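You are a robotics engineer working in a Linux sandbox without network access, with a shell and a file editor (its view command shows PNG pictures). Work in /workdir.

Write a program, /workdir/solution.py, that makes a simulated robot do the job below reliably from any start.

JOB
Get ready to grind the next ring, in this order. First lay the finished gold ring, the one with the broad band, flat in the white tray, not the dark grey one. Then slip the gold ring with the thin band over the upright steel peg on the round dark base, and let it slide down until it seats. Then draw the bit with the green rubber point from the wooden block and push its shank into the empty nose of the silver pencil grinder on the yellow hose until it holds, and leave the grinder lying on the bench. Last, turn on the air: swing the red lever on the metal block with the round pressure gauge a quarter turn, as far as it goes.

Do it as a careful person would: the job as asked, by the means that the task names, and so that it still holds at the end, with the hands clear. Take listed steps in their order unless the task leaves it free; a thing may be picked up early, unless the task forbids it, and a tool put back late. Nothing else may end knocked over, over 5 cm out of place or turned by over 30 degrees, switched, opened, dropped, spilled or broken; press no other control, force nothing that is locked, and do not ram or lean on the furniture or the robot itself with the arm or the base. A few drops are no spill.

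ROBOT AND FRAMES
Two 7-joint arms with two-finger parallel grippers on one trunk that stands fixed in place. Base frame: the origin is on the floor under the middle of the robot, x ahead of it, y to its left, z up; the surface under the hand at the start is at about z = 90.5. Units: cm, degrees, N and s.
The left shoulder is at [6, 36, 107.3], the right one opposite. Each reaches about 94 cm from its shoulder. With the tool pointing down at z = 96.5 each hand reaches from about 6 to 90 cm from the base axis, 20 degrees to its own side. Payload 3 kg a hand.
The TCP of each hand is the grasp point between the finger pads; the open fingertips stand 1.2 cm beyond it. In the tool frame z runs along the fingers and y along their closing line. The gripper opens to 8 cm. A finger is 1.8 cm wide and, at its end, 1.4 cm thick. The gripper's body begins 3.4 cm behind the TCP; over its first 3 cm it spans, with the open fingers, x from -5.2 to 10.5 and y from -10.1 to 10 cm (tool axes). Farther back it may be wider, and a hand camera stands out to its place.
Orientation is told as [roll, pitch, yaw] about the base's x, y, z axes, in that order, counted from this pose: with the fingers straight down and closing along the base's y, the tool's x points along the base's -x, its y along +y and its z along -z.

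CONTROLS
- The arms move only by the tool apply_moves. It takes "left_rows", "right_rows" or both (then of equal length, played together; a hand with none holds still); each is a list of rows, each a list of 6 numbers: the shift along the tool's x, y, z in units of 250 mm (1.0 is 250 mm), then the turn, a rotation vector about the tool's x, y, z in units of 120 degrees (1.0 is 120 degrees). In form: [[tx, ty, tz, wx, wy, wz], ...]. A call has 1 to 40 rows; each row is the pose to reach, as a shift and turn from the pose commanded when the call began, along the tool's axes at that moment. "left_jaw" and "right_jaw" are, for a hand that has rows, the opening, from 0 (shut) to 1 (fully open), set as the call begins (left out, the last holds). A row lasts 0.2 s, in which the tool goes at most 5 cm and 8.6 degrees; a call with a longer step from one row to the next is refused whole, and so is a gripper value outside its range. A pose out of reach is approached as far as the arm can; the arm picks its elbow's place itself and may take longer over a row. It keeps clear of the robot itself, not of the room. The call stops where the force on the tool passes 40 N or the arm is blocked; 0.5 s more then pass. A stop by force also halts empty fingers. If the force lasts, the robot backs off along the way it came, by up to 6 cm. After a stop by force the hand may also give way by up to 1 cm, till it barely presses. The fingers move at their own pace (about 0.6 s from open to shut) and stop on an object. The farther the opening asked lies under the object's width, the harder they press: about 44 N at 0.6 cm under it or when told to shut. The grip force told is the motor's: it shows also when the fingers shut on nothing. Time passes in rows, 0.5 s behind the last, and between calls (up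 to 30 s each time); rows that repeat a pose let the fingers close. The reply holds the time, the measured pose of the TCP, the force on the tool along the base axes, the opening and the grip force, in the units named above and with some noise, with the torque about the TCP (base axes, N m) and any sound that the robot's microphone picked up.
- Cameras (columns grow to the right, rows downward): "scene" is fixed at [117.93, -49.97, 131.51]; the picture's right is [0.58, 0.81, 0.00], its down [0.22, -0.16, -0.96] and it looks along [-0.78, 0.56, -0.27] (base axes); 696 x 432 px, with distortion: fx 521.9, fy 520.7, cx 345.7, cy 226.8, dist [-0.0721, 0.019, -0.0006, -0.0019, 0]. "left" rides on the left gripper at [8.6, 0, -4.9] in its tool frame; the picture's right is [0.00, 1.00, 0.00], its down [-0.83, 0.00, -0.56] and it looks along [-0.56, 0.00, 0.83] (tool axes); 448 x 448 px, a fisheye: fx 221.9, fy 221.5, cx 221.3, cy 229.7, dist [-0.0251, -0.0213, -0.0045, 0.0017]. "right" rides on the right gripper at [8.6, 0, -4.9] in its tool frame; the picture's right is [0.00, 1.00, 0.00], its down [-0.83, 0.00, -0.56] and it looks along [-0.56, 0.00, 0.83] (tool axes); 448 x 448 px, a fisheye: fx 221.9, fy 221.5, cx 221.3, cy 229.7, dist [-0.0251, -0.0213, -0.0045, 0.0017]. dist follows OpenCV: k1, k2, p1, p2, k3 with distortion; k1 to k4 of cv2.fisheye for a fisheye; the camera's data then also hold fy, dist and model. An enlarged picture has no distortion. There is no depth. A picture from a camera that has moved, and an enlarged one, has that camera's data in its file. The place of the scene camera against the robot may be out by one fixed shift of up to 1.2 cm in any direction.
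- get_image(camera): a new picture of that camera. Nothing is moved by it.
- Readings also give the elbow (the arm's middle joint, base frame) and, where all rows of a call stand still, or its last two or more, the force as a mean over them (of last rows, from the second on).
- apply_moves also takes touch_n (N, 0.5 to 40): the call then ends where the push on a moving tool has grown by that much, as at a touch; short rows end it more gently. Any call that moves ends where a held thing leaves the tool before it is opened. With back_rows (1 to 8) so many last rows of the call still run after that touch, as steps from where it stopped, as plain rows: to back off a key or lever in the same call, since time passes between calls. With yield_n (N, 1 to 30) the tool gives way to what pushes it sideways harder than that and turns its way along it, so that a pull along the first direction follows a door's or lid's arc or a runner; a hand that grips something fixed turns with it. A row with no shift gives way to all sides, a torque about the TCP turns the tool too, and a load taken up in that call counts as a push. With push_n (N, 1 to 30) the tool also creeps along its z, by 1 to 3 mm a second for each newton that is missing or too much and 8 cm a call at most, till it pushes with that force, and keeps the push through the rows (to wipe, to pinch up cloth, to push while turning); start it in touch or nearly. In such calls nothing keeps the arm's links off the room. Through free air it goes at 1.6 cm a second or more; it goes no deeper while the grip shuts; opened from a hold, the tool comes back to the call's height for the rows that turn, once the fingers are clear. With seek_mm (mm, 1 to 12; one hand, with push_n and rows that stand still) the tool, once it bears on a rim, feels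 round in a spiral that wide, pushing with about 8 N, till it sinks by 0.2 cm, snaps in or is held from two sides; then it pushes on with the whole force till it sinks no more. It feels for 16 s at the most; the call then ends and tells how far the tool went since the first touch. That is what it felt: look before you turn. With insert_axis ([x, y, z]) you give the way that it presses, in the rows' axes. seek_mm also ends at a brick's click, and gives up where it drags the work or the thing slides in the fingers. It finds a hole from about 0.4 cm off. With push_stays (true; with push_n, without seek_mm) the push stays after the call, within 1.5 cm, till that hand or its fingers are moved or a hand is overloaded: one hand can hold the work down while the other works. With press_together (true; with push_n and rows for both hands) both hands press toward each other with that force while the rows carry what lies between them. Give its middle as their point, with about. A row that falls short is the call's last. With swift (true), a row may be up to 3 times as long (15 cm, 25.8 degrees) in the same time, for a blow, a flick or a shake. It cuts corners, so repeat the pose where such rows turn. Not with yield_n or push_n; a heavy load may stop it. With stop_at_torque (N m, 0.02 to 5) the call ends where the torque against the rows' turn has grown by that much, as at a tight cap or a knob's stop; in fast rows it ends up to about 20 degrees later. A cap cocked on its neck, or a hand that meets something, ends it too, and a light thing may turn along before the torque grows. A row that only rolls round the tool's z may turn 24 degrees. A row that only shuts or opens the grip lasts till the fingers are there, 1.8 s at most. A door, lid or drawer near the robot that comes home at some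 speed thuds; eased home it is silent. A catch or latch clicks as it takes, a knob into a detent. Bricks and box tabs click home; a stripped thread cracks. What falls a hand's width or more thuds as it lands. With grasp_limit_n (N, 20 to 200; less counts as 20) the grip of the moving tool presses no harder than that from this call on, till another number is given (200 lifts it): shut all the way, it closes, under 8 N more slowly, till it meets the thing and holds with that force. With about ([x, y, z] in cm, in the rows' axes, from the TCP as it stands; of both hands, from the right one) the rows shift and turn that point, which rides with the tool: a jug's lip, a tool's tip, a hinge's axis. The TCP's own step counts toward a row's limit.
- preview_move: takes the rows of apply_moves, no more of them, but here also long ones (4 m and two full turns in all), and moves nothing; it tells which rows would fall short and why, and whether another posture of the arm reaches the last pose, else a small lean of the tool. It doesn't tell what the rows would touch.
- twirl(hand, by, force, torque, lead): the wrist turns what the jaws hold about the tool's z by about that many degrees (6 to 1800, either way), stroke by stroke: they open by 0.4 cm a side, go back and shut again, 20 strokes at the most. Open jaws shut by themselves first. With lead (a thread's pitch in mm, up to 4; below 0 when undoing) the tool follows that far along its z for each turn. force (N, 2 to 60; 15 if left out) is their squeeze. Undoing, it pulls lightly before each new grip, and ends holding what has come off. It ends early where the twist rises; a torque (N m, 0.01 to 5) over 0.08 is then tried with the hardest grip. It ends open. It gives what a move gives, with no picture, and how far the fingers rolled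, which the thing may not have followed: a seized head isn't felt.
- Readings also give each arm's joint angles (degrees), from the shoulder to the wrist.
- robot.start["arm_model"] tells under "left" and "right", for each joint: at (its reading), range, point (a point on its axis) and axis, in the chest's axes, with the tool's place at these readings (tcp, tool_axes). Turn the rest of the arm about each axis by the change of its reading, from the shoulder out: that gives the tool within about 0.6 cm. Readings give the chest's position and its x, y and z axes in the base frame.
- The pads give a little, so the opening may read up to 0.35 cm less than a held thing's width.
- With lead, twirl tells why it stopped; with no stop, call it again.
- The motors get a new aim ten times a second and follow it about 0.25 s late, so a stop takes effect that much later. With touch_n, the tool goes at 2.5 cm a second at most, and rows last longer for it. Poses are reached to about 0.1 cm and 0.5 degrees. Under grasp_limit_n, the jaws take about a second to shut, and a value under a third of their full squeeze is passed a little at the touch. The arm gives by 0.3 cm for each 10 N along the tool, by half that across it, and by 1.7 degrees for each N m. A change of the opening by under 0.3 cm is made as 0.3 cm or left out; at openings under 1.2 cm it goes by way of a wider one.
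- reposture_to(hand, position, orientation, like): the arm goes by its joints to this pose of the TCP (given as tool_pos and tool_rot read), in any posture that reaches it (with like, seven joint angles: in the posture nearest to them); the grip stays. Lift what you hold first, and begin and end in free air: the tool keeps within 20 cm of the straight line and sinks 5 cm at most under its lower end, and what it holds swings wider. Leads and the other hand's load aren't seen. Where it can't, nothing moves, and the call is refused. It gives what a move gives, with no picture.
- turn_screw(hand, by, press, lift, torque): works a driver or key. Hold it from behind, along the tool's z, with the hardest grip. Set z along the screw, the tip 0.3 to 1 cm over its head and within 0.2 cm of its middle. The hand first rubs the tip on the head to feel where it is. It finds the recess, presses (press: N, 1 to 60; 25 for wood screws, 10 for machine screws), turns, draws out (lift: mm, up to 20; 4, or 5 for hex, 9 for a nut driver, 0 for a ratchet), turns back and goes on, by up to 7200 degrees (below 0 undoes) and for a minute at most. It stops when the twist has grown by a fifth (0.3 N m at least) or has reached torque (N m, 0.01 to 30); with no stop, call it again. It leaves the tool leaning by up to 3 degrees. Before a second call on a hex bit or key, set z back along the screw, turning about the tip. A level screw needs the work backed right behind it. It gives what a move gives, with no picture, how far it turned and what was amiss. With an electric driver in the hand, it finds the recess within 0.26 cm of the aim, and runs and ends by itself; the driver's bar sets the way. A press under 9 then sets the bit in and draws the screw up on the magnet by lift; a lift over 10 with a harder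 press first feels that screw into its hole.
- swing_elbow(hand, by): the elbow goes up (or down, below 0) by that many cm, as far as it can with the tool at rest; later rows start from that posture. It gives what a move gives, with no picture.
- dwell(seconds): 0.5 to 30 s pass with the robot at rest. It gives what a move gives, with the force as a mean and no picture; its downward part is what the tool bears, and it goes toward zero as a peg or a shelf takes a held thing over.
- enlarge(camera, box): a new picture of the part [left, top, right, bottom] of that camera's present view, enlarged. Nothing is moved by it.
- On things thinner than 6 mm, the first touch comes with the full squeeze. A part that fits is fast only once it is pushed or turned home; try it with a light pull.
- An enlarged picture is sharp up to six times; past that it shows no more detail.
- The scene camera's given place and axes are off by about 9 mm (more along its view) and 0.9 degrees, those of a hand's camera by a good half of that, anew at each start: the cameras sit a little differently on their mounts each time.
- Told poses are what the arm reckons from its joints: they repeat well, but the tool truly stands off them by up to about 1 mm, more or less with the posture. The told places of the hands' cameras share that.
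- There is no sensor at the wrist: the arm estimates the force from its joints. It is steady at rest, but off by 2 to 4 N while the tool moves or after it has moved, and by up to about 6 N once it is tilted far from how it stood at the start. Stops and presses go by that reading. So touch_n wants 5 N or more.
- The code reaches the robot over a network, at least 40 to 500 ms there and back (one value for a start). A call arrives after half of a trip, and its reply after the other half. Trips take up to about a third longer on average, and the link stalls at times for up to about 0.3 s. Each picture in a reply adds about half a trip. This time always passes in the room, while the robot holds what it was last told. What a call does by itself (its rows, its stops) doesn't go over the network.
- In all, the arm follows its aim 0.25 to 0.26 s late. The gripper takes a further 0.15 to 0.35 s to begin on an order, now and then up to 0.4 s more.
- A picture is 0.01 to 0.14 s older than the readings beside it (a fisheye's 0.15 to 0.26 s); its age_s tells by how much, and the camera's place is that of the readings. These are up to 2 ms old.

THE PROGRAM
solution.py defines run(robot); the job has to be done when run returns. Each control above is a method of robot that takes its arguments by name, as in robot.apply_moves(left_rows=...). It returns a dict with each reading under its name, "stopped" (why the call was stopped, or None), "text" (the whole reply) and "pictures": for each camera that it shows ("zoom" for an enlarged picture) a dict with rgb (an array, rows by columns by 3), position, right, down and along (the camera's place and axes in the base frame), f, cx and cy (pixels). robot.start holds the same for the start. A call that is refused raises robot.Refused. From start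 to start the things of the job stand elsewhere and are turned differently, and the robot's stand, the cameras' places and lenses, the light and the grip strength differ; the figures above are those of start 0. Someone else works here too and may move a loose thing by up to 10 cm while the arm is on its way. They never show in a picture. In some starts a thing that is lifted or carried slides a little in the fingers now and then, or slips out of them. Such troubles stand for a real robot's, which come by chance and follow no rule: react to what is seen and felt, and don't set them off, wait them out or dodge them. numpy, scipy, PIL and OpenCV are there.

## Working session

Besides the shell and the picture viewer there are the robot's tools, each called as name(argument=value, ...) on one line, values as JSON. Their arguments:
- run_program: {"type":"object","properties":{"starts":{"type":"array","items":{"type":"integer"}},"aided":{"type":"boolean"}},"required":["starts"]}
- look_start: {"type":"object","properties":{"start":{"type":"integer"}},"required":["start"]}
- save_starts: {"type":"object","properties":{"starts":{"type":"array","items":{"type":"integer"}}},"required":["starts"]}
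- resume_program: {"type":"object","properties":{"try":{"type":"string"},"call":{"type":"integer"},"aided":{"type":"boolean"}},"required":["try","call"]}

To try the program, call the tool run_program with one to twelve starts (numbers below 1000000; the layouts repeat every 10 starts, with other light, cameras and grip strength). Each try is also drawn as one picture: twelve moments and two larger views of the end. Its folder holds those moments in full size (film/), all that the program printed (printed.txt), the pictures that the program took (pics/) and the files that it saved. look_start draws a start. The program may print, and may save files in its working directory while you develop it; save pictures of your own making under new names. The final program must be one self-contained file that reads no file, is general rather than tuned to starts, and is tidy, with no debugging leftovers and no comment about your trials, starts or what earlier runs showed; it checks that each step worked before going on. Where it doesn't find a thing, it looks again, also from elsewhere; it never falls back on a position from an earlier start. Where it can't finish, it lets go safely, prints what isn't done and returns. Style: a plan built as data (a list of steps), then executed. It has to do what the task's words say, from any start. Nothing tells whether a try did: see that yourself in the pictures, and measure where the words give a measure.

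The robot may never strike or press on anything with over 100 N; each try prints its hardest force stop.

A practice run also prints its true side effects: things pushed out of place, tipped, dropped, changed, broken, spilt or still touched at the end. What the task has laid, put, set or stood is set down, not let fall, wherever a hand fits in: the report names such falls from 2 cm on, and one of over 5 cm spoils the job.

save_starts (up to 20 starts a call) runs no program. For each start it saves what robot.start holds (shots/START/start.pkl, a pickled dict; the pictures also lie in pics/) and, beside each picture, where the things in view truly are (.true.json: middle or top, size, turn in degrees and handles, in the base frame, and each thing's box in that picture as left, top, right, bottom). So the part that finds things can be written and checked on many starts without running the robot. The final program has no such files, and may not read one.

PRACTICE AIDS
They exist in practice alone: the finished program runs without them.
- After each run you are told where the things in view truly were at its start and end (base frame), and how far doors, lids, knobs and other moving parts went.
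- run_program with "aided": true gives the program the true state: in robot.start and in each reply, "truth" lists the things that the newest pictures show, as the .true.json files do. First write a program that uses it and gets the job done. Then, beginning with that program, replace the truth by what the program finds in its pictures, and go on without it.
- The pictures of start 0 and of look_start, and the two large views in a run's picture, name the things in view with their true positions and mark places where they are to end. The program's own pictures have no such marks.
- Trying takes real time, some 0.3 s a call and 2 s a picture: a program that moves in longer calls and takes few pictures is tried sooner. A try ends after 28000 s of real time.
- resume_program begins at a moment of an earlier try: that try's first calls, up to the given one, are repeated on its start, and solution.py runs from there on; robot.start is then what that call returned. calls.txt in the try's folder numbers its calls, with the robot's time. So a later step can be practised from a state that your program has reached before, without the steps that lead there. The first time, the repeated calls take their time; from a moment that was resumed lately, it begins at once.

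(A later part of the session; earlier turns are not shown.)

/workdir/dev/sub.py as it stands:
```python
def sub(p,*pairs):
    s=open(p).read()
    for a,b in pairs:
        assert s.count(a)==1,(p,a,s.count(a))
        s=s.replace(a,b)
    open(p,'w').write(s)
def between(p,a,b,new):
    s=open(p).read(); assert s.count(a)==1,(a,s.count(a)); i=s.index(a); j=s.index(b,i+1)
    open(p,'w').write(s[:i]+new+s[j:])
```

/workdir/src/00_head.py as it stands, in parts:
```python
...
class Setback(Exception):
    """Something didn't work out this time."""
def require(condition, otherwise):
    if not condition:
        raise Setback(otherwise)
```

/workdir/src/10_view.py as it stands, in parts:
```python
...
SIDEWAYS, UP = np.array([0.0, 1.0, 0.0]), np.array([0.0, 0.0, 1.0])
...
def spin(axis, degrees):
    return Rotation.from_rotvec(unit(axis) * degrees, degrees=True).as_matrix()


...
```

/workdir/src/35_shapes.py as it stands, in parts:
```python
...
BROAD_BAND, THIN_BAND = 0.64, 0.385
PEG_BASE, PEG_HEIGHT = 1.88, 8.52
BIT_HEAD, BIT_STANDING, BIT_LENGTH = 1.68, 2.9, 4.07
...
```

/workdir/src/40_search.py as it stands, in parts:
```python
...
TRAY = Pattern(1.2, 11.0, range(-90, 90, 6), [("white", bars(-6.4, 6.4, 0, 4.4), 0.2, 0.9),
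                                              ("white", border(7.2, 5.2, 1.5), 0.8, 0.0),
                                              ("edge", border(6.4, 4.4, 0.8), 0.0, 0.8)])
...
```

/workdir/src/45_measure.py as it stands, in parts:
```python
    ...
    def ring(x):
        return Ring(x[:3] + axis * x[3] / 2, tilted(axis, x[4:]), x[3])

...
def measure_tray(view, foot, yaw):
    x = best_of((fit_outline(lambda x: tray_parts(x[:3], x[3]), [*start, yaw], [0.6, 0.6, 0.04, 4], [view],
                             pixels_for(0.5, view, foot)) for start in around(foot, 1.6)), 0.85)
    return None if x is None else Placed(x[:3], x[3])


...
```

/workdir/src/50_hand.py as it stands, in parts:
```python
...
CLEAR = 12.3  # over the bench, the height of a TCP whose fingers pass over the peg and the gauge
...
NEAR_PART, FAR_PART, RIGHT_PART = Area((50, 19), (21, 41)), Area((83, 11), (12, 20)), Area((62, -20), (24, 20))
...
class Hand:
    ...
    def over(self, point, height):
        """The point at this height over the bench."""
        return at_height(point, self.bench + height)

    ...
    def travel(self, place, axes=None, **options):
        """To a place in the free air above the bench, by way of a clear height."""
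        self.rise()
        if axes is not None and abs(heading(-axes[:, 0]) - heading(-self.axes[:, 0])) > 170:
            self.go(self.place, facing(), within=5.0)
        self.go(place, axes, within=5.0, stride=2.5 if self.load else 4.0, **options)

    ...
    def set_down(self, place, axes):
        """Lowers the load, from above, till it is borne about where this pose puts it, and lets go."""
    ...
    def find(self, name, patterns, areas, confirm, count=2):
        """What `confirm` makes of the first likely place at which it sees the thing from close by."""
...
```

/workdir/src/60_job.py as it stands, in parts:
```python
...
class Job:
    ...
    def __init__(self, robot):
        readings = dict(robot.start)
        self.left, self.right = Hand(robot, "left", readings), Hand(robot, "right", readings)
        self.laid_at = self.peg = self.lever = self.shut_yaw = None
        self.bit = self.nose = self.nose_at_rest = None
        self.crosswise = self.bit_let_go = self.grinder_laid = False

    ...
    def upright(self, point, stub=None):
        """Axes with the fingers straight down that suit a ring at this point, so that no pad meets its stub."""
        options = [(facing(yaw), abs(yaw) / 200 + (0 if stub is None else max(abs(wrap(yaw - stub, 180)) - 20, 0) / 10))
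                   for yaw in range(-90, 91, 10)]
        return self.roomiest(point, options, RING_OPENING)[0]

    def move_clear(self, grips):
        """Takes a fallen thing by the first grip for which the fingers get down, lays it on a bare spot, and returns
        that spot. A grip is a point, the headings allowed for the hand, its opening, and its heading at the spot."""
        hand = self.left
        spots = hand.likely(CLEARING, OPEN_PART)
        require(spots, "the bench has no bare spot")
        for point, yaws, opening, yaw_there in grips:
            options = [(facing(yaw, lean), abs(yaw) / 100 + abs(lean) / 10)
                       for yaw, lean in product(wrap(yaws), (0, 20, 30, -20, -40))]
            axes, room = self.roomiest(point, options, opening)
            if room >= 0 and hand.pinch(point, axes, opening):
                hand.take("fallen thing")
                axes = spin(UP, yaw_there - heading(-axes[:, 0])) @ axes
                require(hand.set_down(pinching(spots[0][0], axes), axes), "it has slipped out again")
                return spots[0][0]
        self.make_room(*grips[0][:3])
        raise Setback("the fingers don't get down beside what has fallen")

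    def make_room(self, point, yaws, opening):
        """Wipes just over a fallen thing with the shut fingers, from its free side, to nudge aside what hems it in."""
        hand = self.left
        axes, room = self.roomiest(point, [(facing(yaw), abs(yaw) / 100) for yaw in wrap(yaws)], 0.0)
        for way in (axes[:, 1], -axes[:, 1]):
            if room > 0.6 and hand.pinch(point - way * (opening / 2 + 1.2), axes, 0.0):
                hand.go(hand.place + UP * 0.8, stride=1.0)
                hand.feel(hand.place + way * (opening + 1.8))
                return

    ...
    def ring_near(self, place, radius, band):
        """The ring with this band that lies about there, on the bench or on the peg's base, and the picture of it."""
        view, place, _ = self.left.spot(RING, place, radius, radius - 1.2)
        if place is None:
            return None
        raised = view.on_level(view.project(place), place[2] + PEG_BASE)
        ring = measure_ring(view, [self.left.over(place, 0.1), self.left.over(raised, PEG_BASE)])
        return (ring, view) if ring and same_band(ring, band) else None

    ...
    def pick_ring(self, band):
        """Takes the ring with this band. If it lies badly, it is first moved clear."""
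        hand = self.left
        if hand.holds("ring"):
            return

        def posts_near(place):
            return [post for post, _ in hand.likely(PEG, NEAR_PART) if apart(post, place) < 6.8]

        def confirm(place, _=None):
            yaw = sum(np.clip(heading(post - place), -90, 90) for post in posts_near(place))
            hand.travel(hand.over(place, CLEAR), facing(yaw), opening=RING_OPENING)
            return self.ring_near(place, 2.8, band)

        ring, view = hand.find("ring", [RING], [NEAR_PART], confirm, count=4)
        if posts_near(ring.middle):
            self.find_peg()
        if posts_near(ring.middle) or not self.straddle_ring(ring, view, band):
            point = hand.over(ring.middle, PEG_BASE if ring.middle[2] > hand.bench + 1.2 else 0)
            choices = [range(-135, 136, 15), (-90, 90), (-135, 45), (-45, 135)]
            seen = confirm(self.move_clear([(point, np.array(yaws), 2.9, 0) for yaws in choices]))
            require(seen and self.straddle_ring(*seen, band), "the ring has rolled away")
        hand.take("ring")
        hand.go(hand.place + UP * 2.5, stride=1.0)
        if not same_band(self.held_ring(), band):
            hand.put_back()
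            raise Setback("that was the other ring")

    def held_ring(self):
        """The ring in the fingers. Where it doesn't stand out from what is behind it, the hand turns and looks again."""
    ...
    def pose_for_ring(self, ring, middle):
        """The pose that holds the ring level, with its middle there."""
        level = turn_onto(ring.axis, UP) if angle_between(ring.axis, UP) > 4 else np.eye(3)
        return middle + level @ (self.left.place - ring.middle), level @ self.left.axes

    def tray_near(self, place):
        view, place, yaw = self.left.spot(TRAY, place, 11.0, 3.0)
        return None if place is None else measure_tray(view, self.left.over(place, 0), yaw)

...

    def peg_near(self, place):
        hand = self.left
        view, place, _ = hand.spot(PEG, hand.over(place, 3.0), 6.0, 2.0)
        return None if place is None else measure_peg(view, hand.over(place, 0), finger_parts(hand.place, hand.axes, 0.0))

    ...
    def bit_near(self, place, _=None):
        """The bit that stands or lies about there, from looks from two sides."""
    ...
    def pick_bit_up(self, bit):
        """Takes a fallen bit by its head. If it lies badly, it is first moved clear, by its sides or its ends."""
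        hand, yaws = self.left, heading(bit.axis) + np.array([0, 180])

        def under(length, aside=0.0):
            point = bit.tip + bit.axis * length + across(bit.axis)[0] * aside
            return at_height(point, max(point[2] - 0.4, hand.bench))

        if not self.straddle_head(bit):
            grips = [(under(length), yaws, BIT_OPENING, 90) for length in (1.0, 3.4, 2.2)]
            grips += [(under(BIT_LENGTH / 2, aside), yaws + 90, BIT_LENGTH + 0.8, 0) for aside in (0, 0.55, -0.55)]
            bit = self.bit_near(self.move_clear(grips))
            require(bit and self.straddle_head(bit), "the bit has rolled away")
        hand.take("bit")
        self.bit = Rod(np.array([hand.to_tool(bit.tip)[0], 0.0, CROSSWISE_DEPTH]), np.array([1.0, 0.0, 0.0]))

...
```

```bash
cd /workdir; cp -r src dev/old/src_b033; python3 - <<'EOF'
exec(open('dev/sub.py').read())
sub('src/60_job.py',
("self.crosswise = self.bit_let_go = self.grinder_laid = False","self.crosswise = self.nudged = self.bit_let_go = self.grinder_laid = False"),
('''        """Takes a fallen thing by the first grip for which the fingers get down, lays it on a bare spot, and returns
        that spot. A grip is a point, the headings allowed for the hand, its opening, and its heading at the spot."""''',
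'''        """Takes a fallen thing by the first grip for which the fingers get down, if any, lays it on a bare spot, and
        returns that spot. A grip is a point, the hand's allowed headings, its opening, and its heading at the spot."""'''),
('''        self.make_room(*grips[0][:3])
        raise Setback("the fingers don't get down beside what has fallen")
''','''        return None
'''),
('''        """Wipes just over a fallen thing with the shut fingers, from its free side, to nudge aside what hems it in."""
        hand = self.left
''','''        """Wipes just over a fallen thing with the shut fingers, from its free side, to nudge aside what hems it in."""
        hand, self.nudged = self.left, True
'''),
('''            point = hand.over(ring.middle, PEG_BASE if ring.middle[2] > hand.bench + 1.2 else 0)
            choices = [range(-135, 136, 15), (-90, 90), (-135, 45), (-45, 135)]
            seen = confirm(self.move_clear([(point, np.array(yaws), 2.9, 0) for yaws in choices]))
''','''            foot = hand.over(ring.middle, PEG_BASE if ring.middle[2] > hand.bench + 1.2 else TRAY_FLOOR / 2)
            choices = [range(-135, 136, 15), (-90, 90), (-135, 45), (-45, 135)]
            spot = self.move_clear([(foot, np.array(yaws), 2.9, 0) for yaws in choices])
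            if spot is None:
                self.left_at[band] = ring.middle
                raise Setback("the fingers don't get down beside the ring")
            seen = confirm(spot)
'''),
("self.laid_at = self.peg = self.lever = self.shut_yaw = None","self.left_at = {}\n        self.peg = self.lever = self.shut_yaw = None"),
('''            bit = self.bit_near(self.move_clear(grips))
''','''            spot = self.move_clear(grips)
            if spot is None and not self.nudged:
                self.make_room(*grips[0][:3])
            require(spot is not None, "the fingers don't get down beside the bit")
            bit = self.bit_near(spot)
'''),
)
between('src/60_job.py','    def tray_near(self, place):','    def peg_near(self, place):','''    def find_tray(self):
        hand = self.left

        def confirm(place, _):
            hand.travel(hand.over(place, CLEAR), self.upright(hand.over(place, TRAY_FLOOR)))
            view, place, yaw = hand.spot(TRAY, place, 11.0, 3.0)
            return None if place is None else measure_tray(view, hand.over(place, 0), yaw)

        return hand.find("white tray", [TRAY], [NEAR_PART], confirm)

    def lay_in_tray(self):
        middle = self.left.over(self.find_tray().place, TRAY_FLOOR + BROAD_BAND / 2)
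        require(self.left.set_down(*self.pose_for_ring(self.held_ring(), middle)), "the ring slipped out over the tray")
        self.left_at[BROAD_BAND] = middle

    def ring_lies_in_tray(self):
        hand, place = self.left, self.left_at.get(BROAD_BAND)
        if place is None or hand.load:
            return False
        tray = self.find_tray()
        hand.travel(hand.over(place, CLEAR))
        seen = self.ring_near(place, 3.0, BROAD_BAND)
        return bool(seen and (np.abs((seen[0].middle - tray.place) @ spin(UP, tray.yaw)) < [6.0, 4.0, 1.2]).all())

''')
sub('src/35_shapes.py',("PEG_BASE, PEG_HEIGHT = 1.88, 8.52","TRAY_FLOOR, PEG_BASE, PEG_HEIGHT = 0.35, 1.88, 8.52"))
EOF
cat dev/sub.py; sed -n '/def find_tray/,/def find_peg/p' src/60_job.py; grep -n "white ring tray" runs/033_start65/dbg.txt | head -3; grep -h -A12 '"white ring tray"' shots/*/pics/*scene.true.json | head -40
```

```text
def sub(p,*pairs):
    s=open(p).read()
    for a,b in pairs:
        assert s.count(a)==1,(p,a,s.count(a))
        s=s.replace(a,b)
    open(p,'w').write(s)
def between(p,a,b,new):
    s=open(p).read(); assert s.count(a)==1,(a,s.count(a)); i=s.index(a); j=s.index(b,i+1)
    open(p,'w').write(s[:i]+new+s[j:])
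    def find_tray(self):
        hand = self.left

        def confirm(place, _):
            hand.travel(hand.over(place, CLEAR), self.upright(hand.over(place, TRAY_FLOOR)))
            view, place, yaw = hand.spot(TRAY, place, 11.0, 3.0)
            return None if place is None else measure_tray(view, hand.over(place, 0), yaw)

        return hand.find("white tray", [TRAY], [NEAR_PART], confirm)

    def lay_in_tray(self):
        middle = self.left.over(self.find_tray().place, TRAY_FLOOR + BROAD_BAND / 2)
        require(self.left.set_down(*self.pose_for_ring(self.held_ring(), middle)), "the ring slipped out over the tray")
        self.left_at[BROAD_BAND] = middle

    def ring_lies_in_tray(self):
        hand, place = self.left, self.left_at.get(BROAD_BAND)
        if place is None or hand.load:
            return False
        tray = self.find_tray()
        hand.travel(hand.over(place, CLEAR))
        seen = self.ring_near(place, 3.0, BROAD_BAND)
        return bool(seen and (np.abs((seen[0].middle - tray.place) @ spin(UP, tray.yaw)) < [6.0, 4.0, 1.2]).all())

    def peg_near(self, place):
        hand = self.left
        view, place, _ = hand.spot(PEG, hand.over(place, 3.0), 6.0, 2.0)
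        return None if place is None else measure_peg(view, hand.over(place, 0), finger_parts(hand.place, hand.axes, 0.0))

    def find_peg(self):
5:      T white ring tray [47.9, 37.8, 91.3] 0
121:      T white ring tray [47.8, 37.9, 91.3] 0
130:      T white ring tray [47.9, 37.9, 91.3] 0
{"time_s": 0.0, "things": [{"name": "broad cast ring", "centre": [56.2, 8.3, 90.8], "size": [2.1, 1.9, 0.6], "yaw": -55.0, "tilt": 0, "foot_top_z": [90.5, 91.1], "box": [402, 307, 414, 315]}, {"name": "white ring tray", "top": [50.7, 46.3, 90.8], "size": [11.6, 7.6], "yaw": 179.0}, {"name": "rough ring", "centre": [60.1, 21.9, 90.7], "size": [2.1, 1.9, 0.4], "yaw": -97.0, "tilt": 0, "foot_top_z": [90.5, 90.9], "box": [472, 296, 484, 302]}, {"name": "steel ring peg", "top": [48.2, -7.0, 94.4], "size": [2.2, 2.2], "yaw": 179.0}, {"name": "pencil air grinder", "centre": [62.5, -5.2, 91.5], "size": [1.6, 1.6, 15.0], "yaw": 79.0, "tilt": 88, "foot_top_z": [90.3, 92.6], "box": [340, 324, 403, 368]}, {"name": "red air cock", "centre": [69.0, -28.8, 96.7], "handles": [[69.0, -30.2, 96.8]], "moves": "turns", "axis": [0.0, 0.0, 1.0], "pivot": [69.0, -27.0, 95.5], "now": 0.0, "shut_open": [0.0, 90.0], "box": [210, 375, 261, 400]}, {"name": "steel ring peg", "centre": [48.2, -7.0, 94.7], "size": [7.2, 7.2, 8.5], "yaw": 179.0, "tilt": 0, "foot_top_z": [90.5, 99.0], "box": [287, 272, 330, 329]}, {"name": "knurled throttle collar", "centre": [60.2, -5.1, 91.4], "handles": [[60.2, -5.1, 91.4]], "moves": "turns", "axis": [1.0, -0.04, 0.03], "pivot": [55.0, -4.9, 91.2], "now": 0.0, "shut_open": [0.0, 90.0], "box": [352, 332, 367, 348]}, {"name": "wooden ring stick", "centre": [66.8, 31.0, 91.6], "size": [20.0, 2.2, 2.2], "yaw": 94.0, "tilt": 9, "foot_top_z": [90.3, 92.8], "box": [503, 278, 568, 316]},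 {"name": "yellow grinder hose", "centre": [71.6, -17.0, 91.9], "corners": [[53.3, -10.9, 90.8], [77.5, -25.4, 92.1], [81.7, -9.9, 91.1], [53.7, -5.1, 91.1]], "top_z": 96.2, "box": [272, 323, 442, 460]}, {"name": "cotton polishing mop", "centre": [71.0, -45.6, 102.0], "moves": "turns", "axis": [0.0, -1.0, 0.0], "pivot": [71.0, -45.5, 102.0], "now": 0.0, "shut_open": [0.0, 360.0]}, {"name": "red rouge bar", "centre": [75.0, 24.0, 91.6], "size": [7.5, 2.6, 2.2], "yaw": 100.0, "tilt": 0, "foot_top_z": [90.5, 92.7], "box": [539, 306, 573, 336]}]}
--
{"time_s": 0.0, "things": [{"name": "broad cast ring", "centre": [33.7, 30.2, 90.8], "size": [2.1, 1.9, 0.6], "yaw": 93.0, "tilt": 0, "foot_top_z": [90.5, 91.1], "box": [456, 310, 468, 319]}, {"name": "white ring tray", "top": [41.9, 50.5, 90.8], "size": [11.6, 7.6], "yaw": -162.0}, {"name": "rough ring", "centre": [42.9, 15.4, 90.7], "size": [2.1, 1.9, 0.4], "yaw": -112.0, "tilt": 0, "foot_top_z": [90.5, 90.9], "box": [360, 307, 371, 315]}, {"name": "steel ring peg", "top": [38.4, 5.8, 94.4], "size": [2.2, 2.2], "yaw": -19.0}, {"name": "pencil air grinder", "centre": [57.5, -0.2, 91.5], "size": [1.6, 1.6, 15.0], "yaw": 80.0, "tilt": 88, "foot_top_z": [90.3, 92.6], "box": [208, 295, 276, 336]}, {"name": "red air cock", "centre": [64.0, -23.7, 96.7], "handles": [[64.0, -25.2, 96.8]], "moves": "turns", "axis": [0.0, 0.0, 1.0], "pivot": [64.0, -22.0, 95.5], "now": 0.0, "shut_open": [0.0, 90.0], "box": [115, 257, 136, 274]}, {"name": "wooden ring stick", "centre": [61.8, 36.0, 91.6], "size": [20.0, 2.2, 2.2], "yaw": 94.0, "tilt": 9, "foot_top_z": [90.3, 92.8], "box": [346, 384, 485, 453]}, {"name": "red rouge bar", "centre": [70.0, 29.0, 91.6], "size": [7.5, 2.6, 2.2], "yaw": 100.0, "tilt": 0, "foot_top_z": [90.5, 92.7], "box": [306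, 413, 365, 454]}, {"name": "white felt bob", "centre": [76.0, 20.0, 93.5], "size": [1.0, 1.0, 4.0], "yaw": 90.0, "tilt": 0, "foot_top_z": [91.5, 95.5], "box": [248, 407, 256, 426]}, {"name": "yellow polishing cloth", "centre": [70.2, 50.3, 90.6], "corners": [[61.9, 58.4, 90.8], [62.2, 41.7, 90.6], [79.0, 41.8, 90.6], [78.6, 58.6, 90.7]], "top_z": 90.8, "own_corners": [[79.0, 41.8, 90.6], [78.6, 58.6, 90.7], [61.9, 58.4, 90.8], [62.2, 41.7, 90.6]], "lies_open": 1.0, "box": [441, 444, 484, 460]}, {"name": "knurled throttle collar", "centre": [55.2, -0.1, 91.4], "handles": [[55.2, -0.1, 91.4]], "moves": "turns", "axis": [1.0, -0.04, 0.03], "pivot": [50.0, 0.1, 91.3], "now": 0.0, "shut_open": [0.0, 90.0], "box": [246, 303, 261, 316]}, {"name": "steel ring peg", "centre": [38.4, 5.8, 94.7], "size": [7.2, 7.2, 8.5], "yaw": -19.0, "tilt": 0, "foot_top_z": [90.5, 99.0], "box": [319, 245, 355, 295]}, {"name": "white ring tray", "centre": [41.9, 50.5, 91.3], "size": [14.0, 10.0, 1.6], "yaw": -162.0, "tilt": 0, "foot_top_z": [90.5, 92.1], "box": [527, 344, 604, 422]}, {"name": "press lever", "centre": [86.6, 69.0, 115.8], "handles": [[88.0, 69.0, 124.5]], "moves": "turns", "axis": [0.0, -1.0, 0.0], "pivot": [85.0, 69.0, 104.5], "now": -0.0, "shut_open": [0.0, 110.0]}, {"name": "green rubber point", "centre": [76.1, 14.1, 93.6], "size": [0.6, 0.6, 4.1], "yaw": 90.0, "tilt": 4, "foot_top_z": [91.5, 95.6], "box": [217, 389, 222, 407]}, {"name": "yellow grinder hose", "centre": [66.3, -11.8, 91.8], "corners": [[47.3, -5.6, 90.8], [71.8, -20.7, 91.5], [76.7, -4.7, 91.1], [48.0, -0.4, 91.0]], "top_z": 95.9, "box": [98, 283, 281, 366]}]}
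--
{"time_s": 0.0, "things": [{"name": "broad cast ring", "centre": [56.2, 8.3, 90.8], "size": [2.1, 1.9, 0.6], "yaw": -55.0, "tilt": 0, "foot_top_z": [90.5, 91.1], "box": [374, 341, 387, 349]}, {"name": "white ring tray", "top": [50.7, 46.3, 90.8], "size": [11.6, 7.6], "yaw": 179.0}, {"name": "rough ring", "centre": [60.1, 21.9, 90.7], "size": [2.1, 1.9, 0.4], "yaw": -97.0, "tilt": 0, "foot_top_z": [90.5, 90.9], "box": [460, 346, 474, 354]}, {"name": "steel ring peg", "top": [48.2, -7.0, 94.4], "size": [2.2, 2.2], "yaw": 179.0}, {"name": "pencil air grinder", "centre": [62.5, -5.2, 91.5], "size": [1.6, 1.6, 15.0], "yaw": 80.0, "tilt": 88, "foot_top_z": [90.3, 92.6], "box": [293, 342, 310, 390]}, {"name": "red air cock", "centre": [69.0, -28.7, 96.7], "handles": [[69.0, -30.2, 96.8]], "moves": "turns", "axis": [0.0, 0.0, 1.0], "pivot": [69.0, -27.0, 95.5], "now": 0.0, "shut_open": [0.0, 90.0], "box": [98, 355, 145, 370]}, {"name": "wooden ring stick", "centre": [66.8, 31.0, 91.6], "size": [20.0, 2.2, 2.2], "yaw": 94.0, "tilt": 9, "foot_top_z": [90.3, 92.8], "box": [477, 348, 595, 373]}, {"name": "cotton polishing mop", "centre": [71.0, -45.5, 102.0], "moves": "turns", "axis": [0.0, -1.0, 0.0], "pivot": [71.0, -45.5, 102.0], "now": 0.0, "shut_open": [0.0, 360.0]}, {"name": "yellow grinder hose", "centre": [71.6, -17.0, 91.9], "corners": [[53.3, -10.9, 90.8], [77.5, -25.4, 92.1], [81.7, -9.8, 91.1], [53.7, -5.1, 91.1]], "top_z": 96.2, "box": [135, 339, 299, 453]}, {"name": "red rouge bar", "centre": [75.0, 24.0, 91.6], "size": [7.5, 2.6, 2.2], "yaw": 100.0, "tilt": 0, "foot_top_z": [90.5, 92.7], "box": [495, 373, 550, 403]}, {"name": "knurled throttle collar", "centre": [60.2, -5.1, 91.4], "handles": [[60.2, -5.1, 91.4]], "moves": "turns", "axis": [1.0, -0.04, 0.03], "pivot":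 [55.1, -4.9, 91.2], "now": 0.0, "shut_open": [0.0, 90.0], "box": [294, 350, 306, 362]}, {"name": "steel ring peg", "centre": [48.2, -7.0, 94.7], "size": [7.2, 7.2, 8.5], "yaw": 179.0, "tilt": 0, "foot_top_z": [90.5, 99.0], "box": [261, 286, 303, 341]}, {"name": "white ring tray", "centre": [50.7, 46.3, 91.3], "size": [14.0, 10.0, 1.6], "yaw": 179.0, "tilt": 0, "foot_top_z": [90.5, 92.1], "box": [530, 299, 615, 335]}, {"name": "yellow polishing cloth", "centre": [75.2, 45.3, 90.6], "corners": [[66.9, 53.4, 90.8], [67.2, 36.7, 90.6], [84.0, 36.8, 90.6], [83.6, 53.6, 90.7]], "top_z": 90.8, "own_corners": [[84.0, 36.8, 90.6], [83.6, 53.6, 90.7], [66.9, 53.4, 90.8], [67.2, 36.7, 90.6]], "lies_open": 1.0, "box": [572, 350, 713, 420]}, {"name": "white felt bob", "centre": [81.0, 15.0, 93.5], "size": [1.0, 1.0, 4.0], "yaw": 90.0, "tilt": 0, "foot_top_z": [91.5, 95.5], "box": [477, 388, 485, 411]}, {"name": "blue blow gun hose", "centre": [76.8, -4.8, 91.0], "corners": [[69.4, -2.9, 91.4], [69.0, -17.7, 92.3], [85.4, 0.1, 90.8], [81.0, 4.9, 90.8]], "top_z": 92.4, "box": [213, 383, 404, 459]}]}
--
{"time_s": 0.0, "things": [{"name": "broad cast ring", "centre": [33.7, 30.2, 90.8], "size": [2.1, 1.9, 0.6], "yaw": 93.0, "tilt": 0, "foot_top_z": [90.5, 91.1], "box": [454, 319, 467, 327]}, {"name": "white ring tray", "top": [41.9, 50.5, 90.8], "size": [11.6, 7.6], "yaw": -162.0}, {"name": "rough ring", "centre": [42.9, 15.4, 90.7], "size": [2.1, 1.9, 0.4], "yaw": -112.0, "tilt": 0, "foot_top_z": [90.5, 90.9], "box": [359, 323, 370, 329]}, {"name": "steel ring peg", "top": [38.4, 5.8, 94.4], "size": [2.2, 2.2], "yaw": -19.0}, {"name": "pencil air grinder", "centre": [57.5, -0.2, 91.5], "size": [1.6, 1.6, 15.0], "yaw": 80.0, "tilt": 88, "foot_top_z": [90.3, 92.6], "box": [207, 317, 273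, 351]}, {"name": "red air cock", "centre": [64.0, -23.7, 96.7], "handles": [[64.0, -25.2, 96.8]], "moves": "turns", "axis": [0.0, 0.0, 1.0], "pivot": [64.0, -22.0, 95.5], "now": 0.0, "shut_open": [0.0, 90.0], "box": [101, 286, 126, 301]}, {"name": "yellow grinder hose", "centre": [66.3, -11.8, 91.8], "corners": [[47.3, -5.6, 90.8], [71.8, -20.7, 91.5], [76.7, -4.7, 91.1], [48.0, -0.4, 91.0]], "top_z": 95.9, "box": [85, 305, 277, 378]}, {"name": "cotton polishing mop", "centre": [66.0, -40.5, 102.0], "moves": "turns", "axis": [0.0, -1.0, 0.0], "pivot": [66.0, -40.5, 102.0], "now": 0.0, "shut_open": [0.0, 360.0], "box": [44, 227, 75, 281]}, {"name": "knurled throttle collar", "centre": [55.2, -0.1, 91.4], "handles": [[55.2, -0.1, 91.4]], "moves": "turns", "axis": [1.0, -0.04, 0.03], "pivot": [50.0, 0.1, 91.3], "now": 0.0, "shut_open": [0.0, 90.0], "box": [245, 322, 259, 336]}, {"name": "blue blow gun hose", "centre": [71.8, 0.2, 91.0], "corners": [[64.4, 2.1, 91.4], [64.0, -12.7, 92.3], [80.4, 5.1, 90.8], [76.0, 9.9, 90.8]], "top_z": 92.4, "box": [142, 325, 225, 414]}, {"name": "wooden ring stick", "centre": [61.8, 36.0, 91.6], "size": [20.0, 2.2, 2.2], "yaw": 94.0, "tilt": 9, "foot_top_z": [90.3, 92.8], "box": [362, 374, 515, 422]}, {"name": "blow gun trigger", "centre": [62.2, 8.7, 91.4], "handles": [[61.8, 7.4, 91.4]], "moves": "turns", "axis": [0.0, 0.0, 1.0], "pivot": [62.8, 11.3, 91.4], "now": -0.0, "shut_open": [0.0, 14.0], "box": [253, 347, 279, 360]}, {"name": "blue blow gun", "centre": [64.6, 11.5, 91.4], "size": [17.4, 4.1, 1.8], "yaw": 90.0, "tilt": 0, "foot_top_z": [90.5, 92.3], "box": [224, 349, 315, 388]}, {"name": "white ring tray", "centre": [41.9, 50.5, 91.3], "size": [14.0, 10.0, 1.6], "yaw": -162.0, "tilt": 0, "foot_top_z": [90.5, 92.1], "box": [534, 337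, 622, 392]}, {"name": "steel ring peg", "centre": [38.4, 5.8, 94.7], "size": [7.2, 7.2, 8.5], "yaw": -19.0, "tilt": 0, "foot_top_z": [90.5, 99.0], "box": [312, 267, 350, 316]}, {"name": "red rouge bar", "centre": [70.0, 29.0, 91.6], "size": [7.5, 2.6, 2.2], "yaw": 100.0, "tilt": 0, "foot_top_z": [90.5, 92.7], "box": [326, 397, 390, 433]}]}
--
{"time_s": 0.0, "things": [{"name": "broad cast ring", "centre": [57.4, 31.4, 90.8], "size": [2.1, 1.9, 0.6], "yaw": 157.0, "tilt": 0, "foot_top_z": [90.5, 91.1], "box": [483, 330, 495, 338]}, {"name": "white ring tray", "top": [53.0, 48.7, 90.8], "size": [11.6, 7.6], "yaw": -6.0}, {"name": "rough ring", "centre": [52.5, 29.2, 90.7], "size": [2.1, 1.9, 0.4], "yaw": 154.0, "tilt": 0, "foot_top_z": [90.5, 90.9], "box": [469, 319, 480, 325]}, {"name": "steel ring peg", "top": [46.7, 4.6, 94.4], "size": [2.2, 2.2], "yaw": 23.0}, {"name": "pencil air grinder", "centre": [67.5, -5.2, 91.5], "size": [1.6, 1.6, 15.0], "yaw": 80.0, "tilt": 88, "foot_top_z": [90.3, 92.6], "box": [252, 321, 287, 361]}, {"name": "red air cock", "centre": [74.0, -28.7, 96.7], "handles": [[74.0, -30.2, 96.8]], "moves": "turns", "axis": [0.0, 0.0, 1.0], "pivot": [74.0, -27.0, 95.5], "now": 0.0, "shut_open": [0.0, 90.0], "box": [98, 309, 133, 323]}, {"name": "knurled throttle collar", "centre": [65.2, -5.1, 91.4], "handles": [[65.2, -5.1, 91.4]], "moves": "turns", "axis": [1.0, -0.04, 0.03], "pivot": [60.1, -4.9, 91.3], "now": 0.0, "shut_open": [0.0, 90.0], "box": [269, 328, 282, 341]}, {"name": "steel ring peg", "centre": [46.7, 4.6, 94.7], "size": [7.2, 7.2, 8.5], "yaw": 23.0, "tilt": 0, "foot_top_z": [90.5, 99.0], "box": [331, 263, 367, 310]}, {"name": "white ring tray", "centre": [53.0, 48.7, 91.3], "size": [14.0, 10.0, 1.6], "yaw": -6.0, "tilt": 0, "foot_top_z":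 [90.5, 92.1], "box": [553, 306, 624, 349]}, {"name": "yellow grinder hose", "centre": [76.3, -16.8, 91.8], "corners": [[57.3, -10.6, 90.8], [81.8, -25.7, 91.5], [86.7, -9.7, 91.1], [58.0, -5.4, 91.0]], "top_z": 95.9, "box": [107, 314, 288, 404]}]}
--
{"time_s": 0.0, "things": [{"name": "broad cast ring", "centre": [43.7, 10.6, 90.8], "size": [2.1, 1.9, 0.6], "yaw": -29.0, "tilt": 0, "foot_top_z": [90.5, 91.1], "box": [376, 316, 388, 324]}, {"name": "white ring tray", "top": [43.1, 42.1, 90.8], "size": [11.6, 7.6], "yaw": 48.0}, {"name": "rough ring", "centre": [52.9, 9.2, 90.7], "size": [2.1, 1.9, 0.4], "yaw": -98.0, "tilt": 0, "foot_top_z": [90.5, 90.9], "box": [391, 341, 404, 348]}, {"name": "steel ring peg", "top": [55.0, 22.5, 94.4], "size": [2.2, 2.2], "yaw": -154.0}, {"name": "pencil air grinder", "centre": [62.5, -0.2, 91.5], "size": [1.6, 1.6, 15.0], "yaw": 80.0, "tilt": 88, "foot_top_z": [90.3, 92.6], "box": [346, 354, 388, 408]}, {"name": "red air cock", "centre": [69.0, -23.8, 96.7], "handles": [[69.0, -25.2, 96.8]], "moves": "turns", "axis": [0.0, 0.0, 1.0], "pivot": [69.0, -22.0, 95.5], "now": 0.0, "shut_open": [0.0, 90.0], "box": [167, 392, 219, 411]}, {"name": "yellow grinder hose", "centre": [71.2, -11.8, 91.8], "corners": [[52.3, -5.6, 90.8], [76.8, -20.7, 91.5], [81.7, -4.8, 91.1], [53.0, -0.4, 91.0]], "top_z": 95.9, "box": [221, 350, 400, 461]}, {"name": "knurled throttle collar", "centre": [60.2, -0.1, 91.4], "handles": [[60.2, -0.1, 91.4]], "moves": "turns", "axis": [1.0, -0.04, 0.03], "pivot": [55.0, 0.1, 91.3], "now": 0.0, "shut_open": [0.0, 90.0], "box": [353, 363, 368, 379]}, {"name": "cotton polishing mop", "centre": [71.0, -40.6, 102.0], "moves": "turns", "axis": [0.0, -1.0, 0.0], "pivot": [71.0, -40.5, 102.0], "now": 0.0, "shut_open": [0.0, 360.0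]}, {"name": "blue blow gun hose", "centre": [76.8, 0.2, 91.0], "corners": [[69.4, 2.1, 91.4], [69.0, -12.7, 92.3], [85.4, 5.1, 90.8], [81.0, 9.9, 90.8]], "top_z": 92.4, "box": [291, 397, 514, 461]}, {"name": "blow gun trigger", "centre": [67.2, 8.7, 91.4], "handles": [[66.8, 7.4, 91.4]], "moves": "turns", "axis": [0.0, 0.0, 1.0], "pivot": [67.8, 11.3, 91.4], "now": -0.0, "shut_open": [0.0, 14.0], "box": [416, 378, 459, 389]}, {"name": "blue blow gun", "centre": [69.6, 11.5, 91.4], "size": [17.4, 4.1, 1.8], "yaw": 90.0, "tilt": 0, "foot_top_z": [90.5, 92.3], "box": [404, 377, 524, 407]}, {"name": "steel ring peg", "centre": [55.0, 22.5, 94.7], "size": [7.2, 7.2, 8.5], "yaw": -154.0, "tilt": 0, "foot_top_z": [90.5, 99.0], "box": [452, 289, 497, 347]}, {"name": "wooden ring stick", "centre": [66.8, 36.0, 91.6], "size": [20.0, 2.2, 2.2], "yaw": 94.0, "tilt": 9, "foot_top_z": [90.3, 92.8], "box": [536, 332, 634, 368]}, {"name": "white ring tray", "centre": [43.1, 42.1, 91.3], "size": [14.0, 10.0, 1.6], "yaw": 48.0, "tilt": 0, "foot_top_z": [90.5, 92.1], "box": [488, 278, 564, 309]}, {"name": "green rubber point", "centre": [81.1, 14.1, 93.6], "size": [0.6, 0.6, 4.1], "yaw": 90.0, "tilt": 4, "foot_top_z": [91.5, 95.6], "box": [533, 399, 541, 423]}]}
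< truncated lines 54-71 >
...92.0, "tilt": 0, "foot_top_z": [90.5, 99.0], "box": [265, 236, 302, 283]}, {"name": "white felt bob", "centre": [81.0, 10.0, 93.5], "size": [1.0, 1.0, 4.0], "yaw": 90.0, "tilt": 0, "foot_top_z": [91.5, 95.5], "box": [229, 359, 236, 378]}]}
--
{"time_s": 0.0, "things": [{"name": "broad cast ring", "centre": [57.8, 10.7, 90.8], "size": [2.1, 1.9, 0.6], "yaw": 71.0, "tilt": 0, "foot_top_z": [90.5, 91.1], "box": [435, 319, 448, 327]}, {"name": "white ring tray", "top": [47.9, 37.8, 90.8], "size": [11.6, 7.6], "yaw": 155.0}, {"name": "rough ring", "centre": [48.5, 21.5, 90.7], "size": [2.1, 1.9, 0.4], "yaw": 154.0, "tilt": 0, "foot_top_z": [90.5, 90.9], "box": [455, 291, 466, 296]}, {"name": "steel ring peg", "top": [45.6, 8.4, 94.4], "size": [2.2, 2.2], "yaw": 77.0}, {"name": "pencil air grinder", "centre": [62.5, -5.2, 91.5], "size": [1.6, 1.6, 15.0], "yaw": 80.0, "tilt": 88, "foot_top_z": [90.3, 92.6], "box": [346, 328, 396, 379]}, {"name": "red air cock", "centre": [69.0, -28.7, 96.7], "handles": [[69.0, -30.2, 96.8]], "moves": "turns", "axis": [0.0, 0.0, 1.0], "pivot": [69.0, -27.0, 95.5], "now": 0.0, "shut_open": [0.0, 90.0], "box": [188, 368, 239, 388]}, {"name": "white ring tray", "centre": [47.9, 37.8, 91.3], "size": [14.0, 10.0, 1.6], "yaw": 155.0, "tilt": 0, "foot_top_z": [90.5, 92.1], "box": [493, 260, 560, 293]}, {"name": "wooden ring stick", "centre": [66.8, 31.0, 91.6], "size": [20.0, 2.2, 2.2], "yaw": 94.0, "tilt": 9, "foot_top_z": [90.3, 92.8], "box": [526, 305, 611, 339]}, {"name": "yellow grinder hose", "centre": [71.3, -16.8, 91.8], "corners": [[52.3, -10.6, 90.8], [76.8, -25.7, 91.5], [81.7, -9.7, 91.1], [53.0, -5.4, 91.0]], "top_z": 95.9, "box": [243, 326, 417, 460]}, {"name": "knurled throttle collar", "centre": [60.2, -5.1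, 91.4], "handles": [[60.2, -5.1, 91.4]], "moves": "turns", "axis": [1.0, -0.04, 0.03], "pivot": [55.1, -4.9, 91.3], "now": 0.0, "shut_open": [0.0, 90.0], "box": [355, 338, 371, 354]}, {"name": "cotton polishing mop", "centre": [71.0, -45.5, 102.0], "moves": "turns", "axis": [0.0, -1.0, 0.0], "pivot": [71.0, -45.5, 102.0], "now": 0.0, "shut_open": [0.0, 360.0]}, {"name": "red rouge bar", "centre": [75.0, 24.0, 91.6], "size": [7.5, 2.6, 2.2], "yaw": 100.0, "tilt": 0, "foot_top_z": [90.5, 92.7], "box": [558, 334, 602, 365]}, {"name": "steel ring peg", "centre": [45.6, 8.4, 94.7], "size": [7.2, 7.2, 8.5], "yaw": 77.0, "tilt": 0, "foot_top_z": [90.5, 99.0], "box": [374, 256, 414, 308]}, {"name": "blow gun trigger", "centre": [67.2, 3.7, 91.4], "handles": [[66.8, 2.4, 91.4]], "moves": "turns", "axis": [0.0, 0.0, 1.0], "pivot": [67.8, 6.3, 91.4], "now": -0.0, "shut_open": [0.0, 14.0], "box": [419, 349, 458, 361]}, {"name": "blue blow gun hose", "centre": [76.8, -4.8, 91.0], "corners": [[69.4, -2.9, 91.4], [69.0, -17.7, 92.3], [85.4, 0.1, 90.8], [81.0, 4.9, 90.8]], "top_z": 92.4, "box": [306, 369, 519, 444]}, {"name": "blue blow gun", "centre": [69.6, 6.5, 91.4], "size": [17.4, 4.1, 1.8], "yaw": 90.0, "tilt": 0, "foot_top_z": [90.5, 92.3], "box": [410, 349, 518, 377]}]}
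--
{"time_s": 0.0, "things": [{"name": "broad cast ring", "centre": [46.5, 23.2, 90.8], "size": [2.1, 1.9, 0.6], "yaw": 10.0, "tilt": 0, "foot_top_z": [90.5, 91.1], "box": [282, 248, 292, 256]}, {"name": "white ring tray", "top": [46.1, 33.8, 90.8], "size": [11.6, 7.6], "yaw": -8.0}, {"name": "rough ring", "centre": [45.7, -5.8, 90.7], "size": [2.1, 1.9, 0.4], "yaw": 51.0, "tilt": 0, "foot_top_z": [90.5, 90.9], "box": [287, 333, 300, 342]}, {"name": "steel ring peg", "top": [44.6, 5.2, 94.4], "size": [2.2, 2.2], "yaw": 47.0}, {"name": "pencil air grinder", "centre": [62.5, -5.2, 91.5], "size": [1.6, 1.6, 15.0], "yaw": 80.0, "tilt": 88, "foot_top_z": [90.3, 92.6], "box": [354, 313, 452, 330]}, {"name": "red air cock", "centre": [69.0, -28.8, 96.7], "handles": [[69.0, -30.2, 96.8]], "moves": "turns", "axis": [0.0, 0.0, 1.0], "pivot": [69.0, -27.0, 95.5], "now": 0.0, "shut_open": [0.0, 90.0], "box": [497, 373, 528, 410]}, {"name": "steel ring peg", "centre": [44.6, 5.2, 94.7], "size": [7.2, 7.2, 8.5], "yaw": 47.0, "tilt": 0, "foot_top_z": [90.5, 99.0], "box": [260, 255, 305, 312]}, {"name": "cotton polishing mop", "centre": [71.0, -45.6, 102.0], "moves": "turns", "axis": [0.0, -1.0, 0.0], "pivot": [71.0, -45.5, 102.0], "now": 0.0, "shut_open": [0.0, 360.0], "box": [563, 409, 683, 458]}, {"name": "wooden ring stick", "centre": [66.8, 31.0, 91.6], "size": [20.0, 2.2, 2.2], "yaw": 94.0, "tilt": 9, "foot_top_z": [90.3, 92.8], "box": [367, 208, 400, 250]}, {"name": "white ring tray", "centre": [46.1, 33.8, 91.3], "size": [14.0, 10.0, 1.6], "yaw": -8.0, "tilt": 0, "foot_top_z": [90.5, 92.1], "box": [246, 215, 316, 240]}, {"name": "knurled throttle collar", "centre": [60.2, -5.1, 91.4], "handles": [[60.2, -5.1, 91.4]], "moves": "turns", "axis": [1.0, -0.04, 0.03], "pivot": [55.0,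 -4.9, 91.3], "now": 0.0, "shut_open": [0.0, 90.0], "box": [382, 316, 396, 329]}, {"name": "blow gun trigger", "centre": [67.2, 3.7, 91.4], "handles": [[66.8, 2.4, 91.4]], "moves": "turns", "axis": [0.0, 0.0, 1.0], "pivot": [67.8, 6.3, 91.4], "now": -0.0, "shut_open": [0.0, 14.0], "box": [415, 279, 420, 303]}]}
--
{"time_s": 0.0, "things": [{"name": "broad cast ring", "centre": [35.0, 40.0, 90.8], "size": [2.1, 1.9, 0.6], "yaw": 12.0, "tilt": 0, "foot_top_z": [90.5, 91.1], "box": [541, 296, 553, 304]}, {"name": "white ring tray", "top": [50.0, 41.6, 90.8], "size": [11.6, 7.6], "yaw": -80.0}, {"name": "rough ring", "centre": [53.2, 6.7, 90.7], "size": [2.1, 1.9, 0.4], "yaw": -176.0, "tilt": 0, "foot_top_z": [90.5, 90.9], "box": [337, 322, 348, 330]}, {"name": "steel ring peg", "top": [45.9, 25.5, 94.4], "size": [2.2, 2.2], "yaw": 102.0}, {"name": "pencil air grinder", "centre": [57.5, -5.2, 91.5], "size": [1.6, 1.6, 15.0], "yaw": 80.0, "tilt": 88, "foot_top_z": [90.3, 92.6], "box": [242, 299, 289, 351]}, {"name": "red air cock", "centre": [64.0, -28.8, 96.7], "handles": [[64.0, -30.2, 96.8]], "moves": "turns", "axis": [0.0, 0.0, 1.0], "pivot": [64.0, -27.0, 95.5], "now": 0.0, "shut_open": [0.0, 90.0], "box": [102, 287, 135, 303]}, {"name": "steel ring peg", "centre": [45.9, 25.5, 94.7], "size": [7.2, 7.2, 8.5], "yaw": 102.0, "tilt": 0, "foot_top_z": [90.5, 99.0], "box": [439, 278, 482, 333]}, {"name": "wooden ring stick", "centre": [61.8, 31.0, 91.6], "size": [20.0, 2.2, 2.2], "yaw": 94.0, "tilt": 9, "foot_top_z": [90.3, 92.8], "box": [415, 364, 558, 398]}, {"name": "white ring tray", "centre": [50.0, 41.6, 91.3], "size": [14.0, 10.0, 1.6], "yaw": -80.0, "tilt": 0, "foot_top_z": [90.5, 92.1], "box": [511, 322, 614, 375]}, {"name": "red rouge bar", "centre": [70.0, 24.0, 91.6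], "size": [7.5, 2.6, 2.2], "yaw": 100.0, "tilt": 0, "foot_top_z": [90.5, 92.7], "box": [398, 397, 457, 427]}, {"name": "knurled throttle collar", "centre": [55.2, -5.1, 91.4], "handles": [[55.2, -5.1, 91.4]], "moves": "turns", "axis": [1.0, -0.04, 0.03], "pivot": [50.0, -4.9, 91.3], "now": 0.0, "shut_open": [0.0, 90.0], "box": [266, 309, 280, 323]}, {"name": "yellow grinder hose", "centre": [66.2, -16.8, 91.8], "corners": [[47.3, -10.6, 90.8], [71.8, -25.7, 91.5], [76.7, -9.8, 91.1], [48.0, -5.4, 91.0]], "top_z": 95.9, "box": [107, 289, 291, 399]}]}
--
{"time_s": 0.0, "things": [{"name": "broad cast ring", "centre": [46.5, 13.9, 90.8], "size": [2.1, 1.9, 0.6], "yaw": 70.0, "tilt": 0, "foot_top_z": [90.5, 91.1], "box": [428, 335, 442, 344]}, {"name": "white ring tray", "top": [48.2, 33.0, 90.8], "size": [11.6, 7.6], "yaw": -158.0}, {"name": "rough ring", "centre": [49.8, 2.9, 90.7], "size": [2.1, 1.9, 0.4], "yaw": 125.0, "tilt": 0, "foot_top_z": [90.5, 90.9], "box": [355, 338, 368, 345]}, {"name": "steel ring peg", "top": [36.9, 1.9, 94.4], "size": [2.2, 2.2], "yaw": 91.0}, {"name": "pencil air grinder", "centre": [57.5, -10.2, 91.5], "size": [1.6, 1.6, 15.0], "yaw": 80.0, "tilt": 88, "foot_top_z": [90.3, 92.6], "box": [237, 327, 288, 371]}, {"name": "red air cock", "centre": [64.0, -33.8, 96.7], "handles": [[64.0, -35.2, 96.8]], "moves": "turns", "axis": [0.0, 0.0, 1.0], "pivot": [64.0, -32.0, 95.5], "now": 0.0, "shut_open": [0.0, 90.0], "box": [81, 307, 117, 323]}, {"name": "cotton polishing mop", "centre": [66.0, -50.6, 102.0], "moves": "turns", "axis": [0.0, -1.0, 0.0], "pivot": [66.0, -50.5, 102.0], "now": 0.0, "shut_open": [0.0, 360.0], "box": [4, 241, 31, 303]}, {"name": "yellow grinder hose", "centre": [66.2, -21.8, 91.8], "corners": [[47.3, -15.6, 90.8], [71.8,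 -30.7, 91.5], [76.7, -14.8, 91.1], [48.0, -10.4, 91.0]], "top_z": 95.9, "box": [82, 319, 290, 415]}, {"name": "wooden ring stick", "centre": [61.8, 26.0, 91.6], "size": [20.0, 2.2, 2.2], "yaw": 94.0, "tilt": 9, "foot_top_z": [90.3, 92.8], "box": [435, 376, 600, 407]}, {"name": "red rouge bar", "centre": [70.0, 19.0, 91.6], "size": [7.5, 2.6, 2.2], "yaw": 100.0, "tilt": 0, "foot_top_z": [90.5, 92.7], "box": [420, 405, 488, 437]}, {"name": "white ring tray", "centre": [48.2, 33.0, 91.3], "size": [14.0, 10.0, 1.6], "yaw": -158.0, "tilt": 0, "foot_top_z": [90.5, 92.1], "box": [515, 329, 621, 383]}, {"name": "yellow polishing cloth", "centre": [70.2, 40.2, 90.6], "corners": [[61.9, 48.3, 90.8], [62.2, 31.7, 90.6], [79.0, 31.8, 90.6], [78.6, 48.5, 90.7]], "top_z": 90.8, "own_corners": [[79.0, 31.8, 90.6], [78.6, 48.5, 90.7], [61.9, 48.3, 90.8], [62.2, 31.7, 90.6]], "lies_open": 1.0, "box": [560, 405, 712, 458]}, {"name": "knurled throttle collar", "centre": [55.2, -10.1, 91.4], "handles": [[55.2, -10.1, 91.4]], "moves": "turns", "axis": [1.0, -0.04, 0.03], "pivot": [50.0, -9.9, 91.3], "now": 0.0, "shut_open": [0.0, 90.0], "box": [264, 334, 279, 349]}, {"name": "white felt bob", "centre": [76.0, 10.0, 93.5], "size": [1.0, 1.0, 4.0], "yaw": 90.0, "tilt": 0, "foot_top_z": [91.5, 95.5], "box": [360, 406, 369, 432]}, {"name": "press lever", "centre": [86.7, 59.0, 115.8], "handles": [[88.0, 59.0, 124.5]], "moves": "turns", "axis": [0.0, -1.0, 0.0], "pivot": [85.0, 59.0, 104.5], "now": -0.0, "shut_open": [0.0, 110.0]}, {"name": "press ram", "centre": [83.0, 56.0, 104.2], "moves": "slides", "axis": [0.0, 0.0, -1.0], "now": 0.0, "shut_open": [0.0, 4.2]}]}
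--
{"time_s": 0.0, "things": [{"name": "broad cast ring", "centre": [40.3, 40.5, 90.8], "size": [2.1, 1.9, 0.6], "yaw": -16.0, "tilt": 0, "foot_top_z": [90.5, 91.1], "box": [503, 282, 512, 287]}, {"name": "white ring tray", "top": [52.6, 49.6, 90.8], "size": [11.6, 7.6], "yaw": -89.0}, {"name": "rough ring", "centre": [46.5, 24.3, 90.7], "size": [2.1, 1.9, 0.4], "yaw": -56.0, "tilt": 0, "foot_top_z": [90.5, 90.9], "box": [465, 306, 476, 311]}, {"name": "steel ring peg", "top": [44.0, 5.9, 94.4], "size": [2.2, 2.2], "yaw": 83.0}, {"name": "pencil air grinder", "centre": [57.5, -5.2, 91.5], "size": [1.6, 1.6, 15.0], "yaw": 80.0, "tilt": 88, "foot_top_z": [90.3, 92.6], "box": [343, 344, 399, 389]}, {"name": "red air cock", "centre": [64.0, -28.8, 96.7], "handles": [[64.0, -30.2, 96.8]], "moves": "turns", "axis": [0.0, 0.0, 1.0], "pivot": [64.0, -27.0, 95.5], "now": 0.0, "shut_open": [0.0, 90.0], "box": [192, 382, 244, 404]}, {"name": "knurled throttle collar", "centre": [55.2, -5.1, 91.4], "handles": [[55.2, -5.1, 91.4]], "moves": "turns", "axis": [1.0, -0.04, 0.03], "pivot": [50.0, -4.9, 91.3], "now": 0.0, "shut_open": [0.0, 90.0], "box": [353, 351, 369, 367]}, {"name": "yellow grinder hose", "centre": [66.2, -16.8, 91.8], "corners": [[47.3, -10.6, 90.8], [71.8, -25.7, 91.5], [76.7, -9.8, 91.1], [48.0, -5.4, 91.0]], "top_z": 95.9, "box": [252, 342, 429, 460]}, {"name": "steel ring peg", "centre": [44.0, 5.9, 94.7], "size": [7.2, 7.2, 8.5], "yaw": 83.0, "tilt": 0, "foot_top_z": [90.5, 99.0], "box": [361, 278, 402, 333]}, {"name": "blow gun trigger", "centre": [62.2, 3.7, 91.4], "handles": [[61.8, 2.4, 91.4]], "moves": "turns", "axis": [0.0, 0.0, 1.0], "pivot": [62.8, 6.3, 91.4], "now": -0.0, "shut_open": [0.0, 14.0], "box": [418, 357, 457, 370]}, {"name": "blue blow gun", "centre":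 [64.6, 6.5, 91.4], "size": [17.4, 4.1, 1.8], "yaw": 90.0, "tilt": 0, "foot_top_z": [90.5, 92.3], "box": [412, 353, 515, 385]}, {"name": "blue blow gun hose", "centre": [71.8, -4.8, 91.0], "corners": [[64.4, -2.9, 91.4], [64.0, -17.7, 92.3], [80.4, 0.1, 90.8], [76.0, 4.9, 90.8]], "top_z": 92.4, "box": [311, 376, 528, 444]}, {"name": "wooden ring stick", "centre": [61.8, 31.0, 91.6], "size": [20.0, 2.2, 2.2], "yaw": 94.0, "tilt": 9, "foot_top_z": [90.3, 92.8], "box": [517, 308, 595, 343]}, {"name": "cotton polishing mop", "centre": [66.0, -45.6, 102.0], "moves": "turns", "axis": [0.0, -1.0, 0.0], "pivot": [66.0, -45.5, 102.0], "now": 0.0, "shut_open": [0.0, 360.0]}, {"name": "green rubber point", "centre": [76.1, 9.1, 93.6], "size": [0.6, 0.6, 4.1], "yaw": 90.0, "tilt": 4, "foot_top_z": [91.5, 95.6], "box": [536, 364, 543, 387]}, {"name": "red rouge bar", "centre": [70.0, 24.0, 91.6], "size": [7.5, 2.6, 2.2], "yaw": 100.0, "tilt": 0, "foot_top_z": [90.5, 92.7], "box": [553, 334, 592, 365]}]}
```

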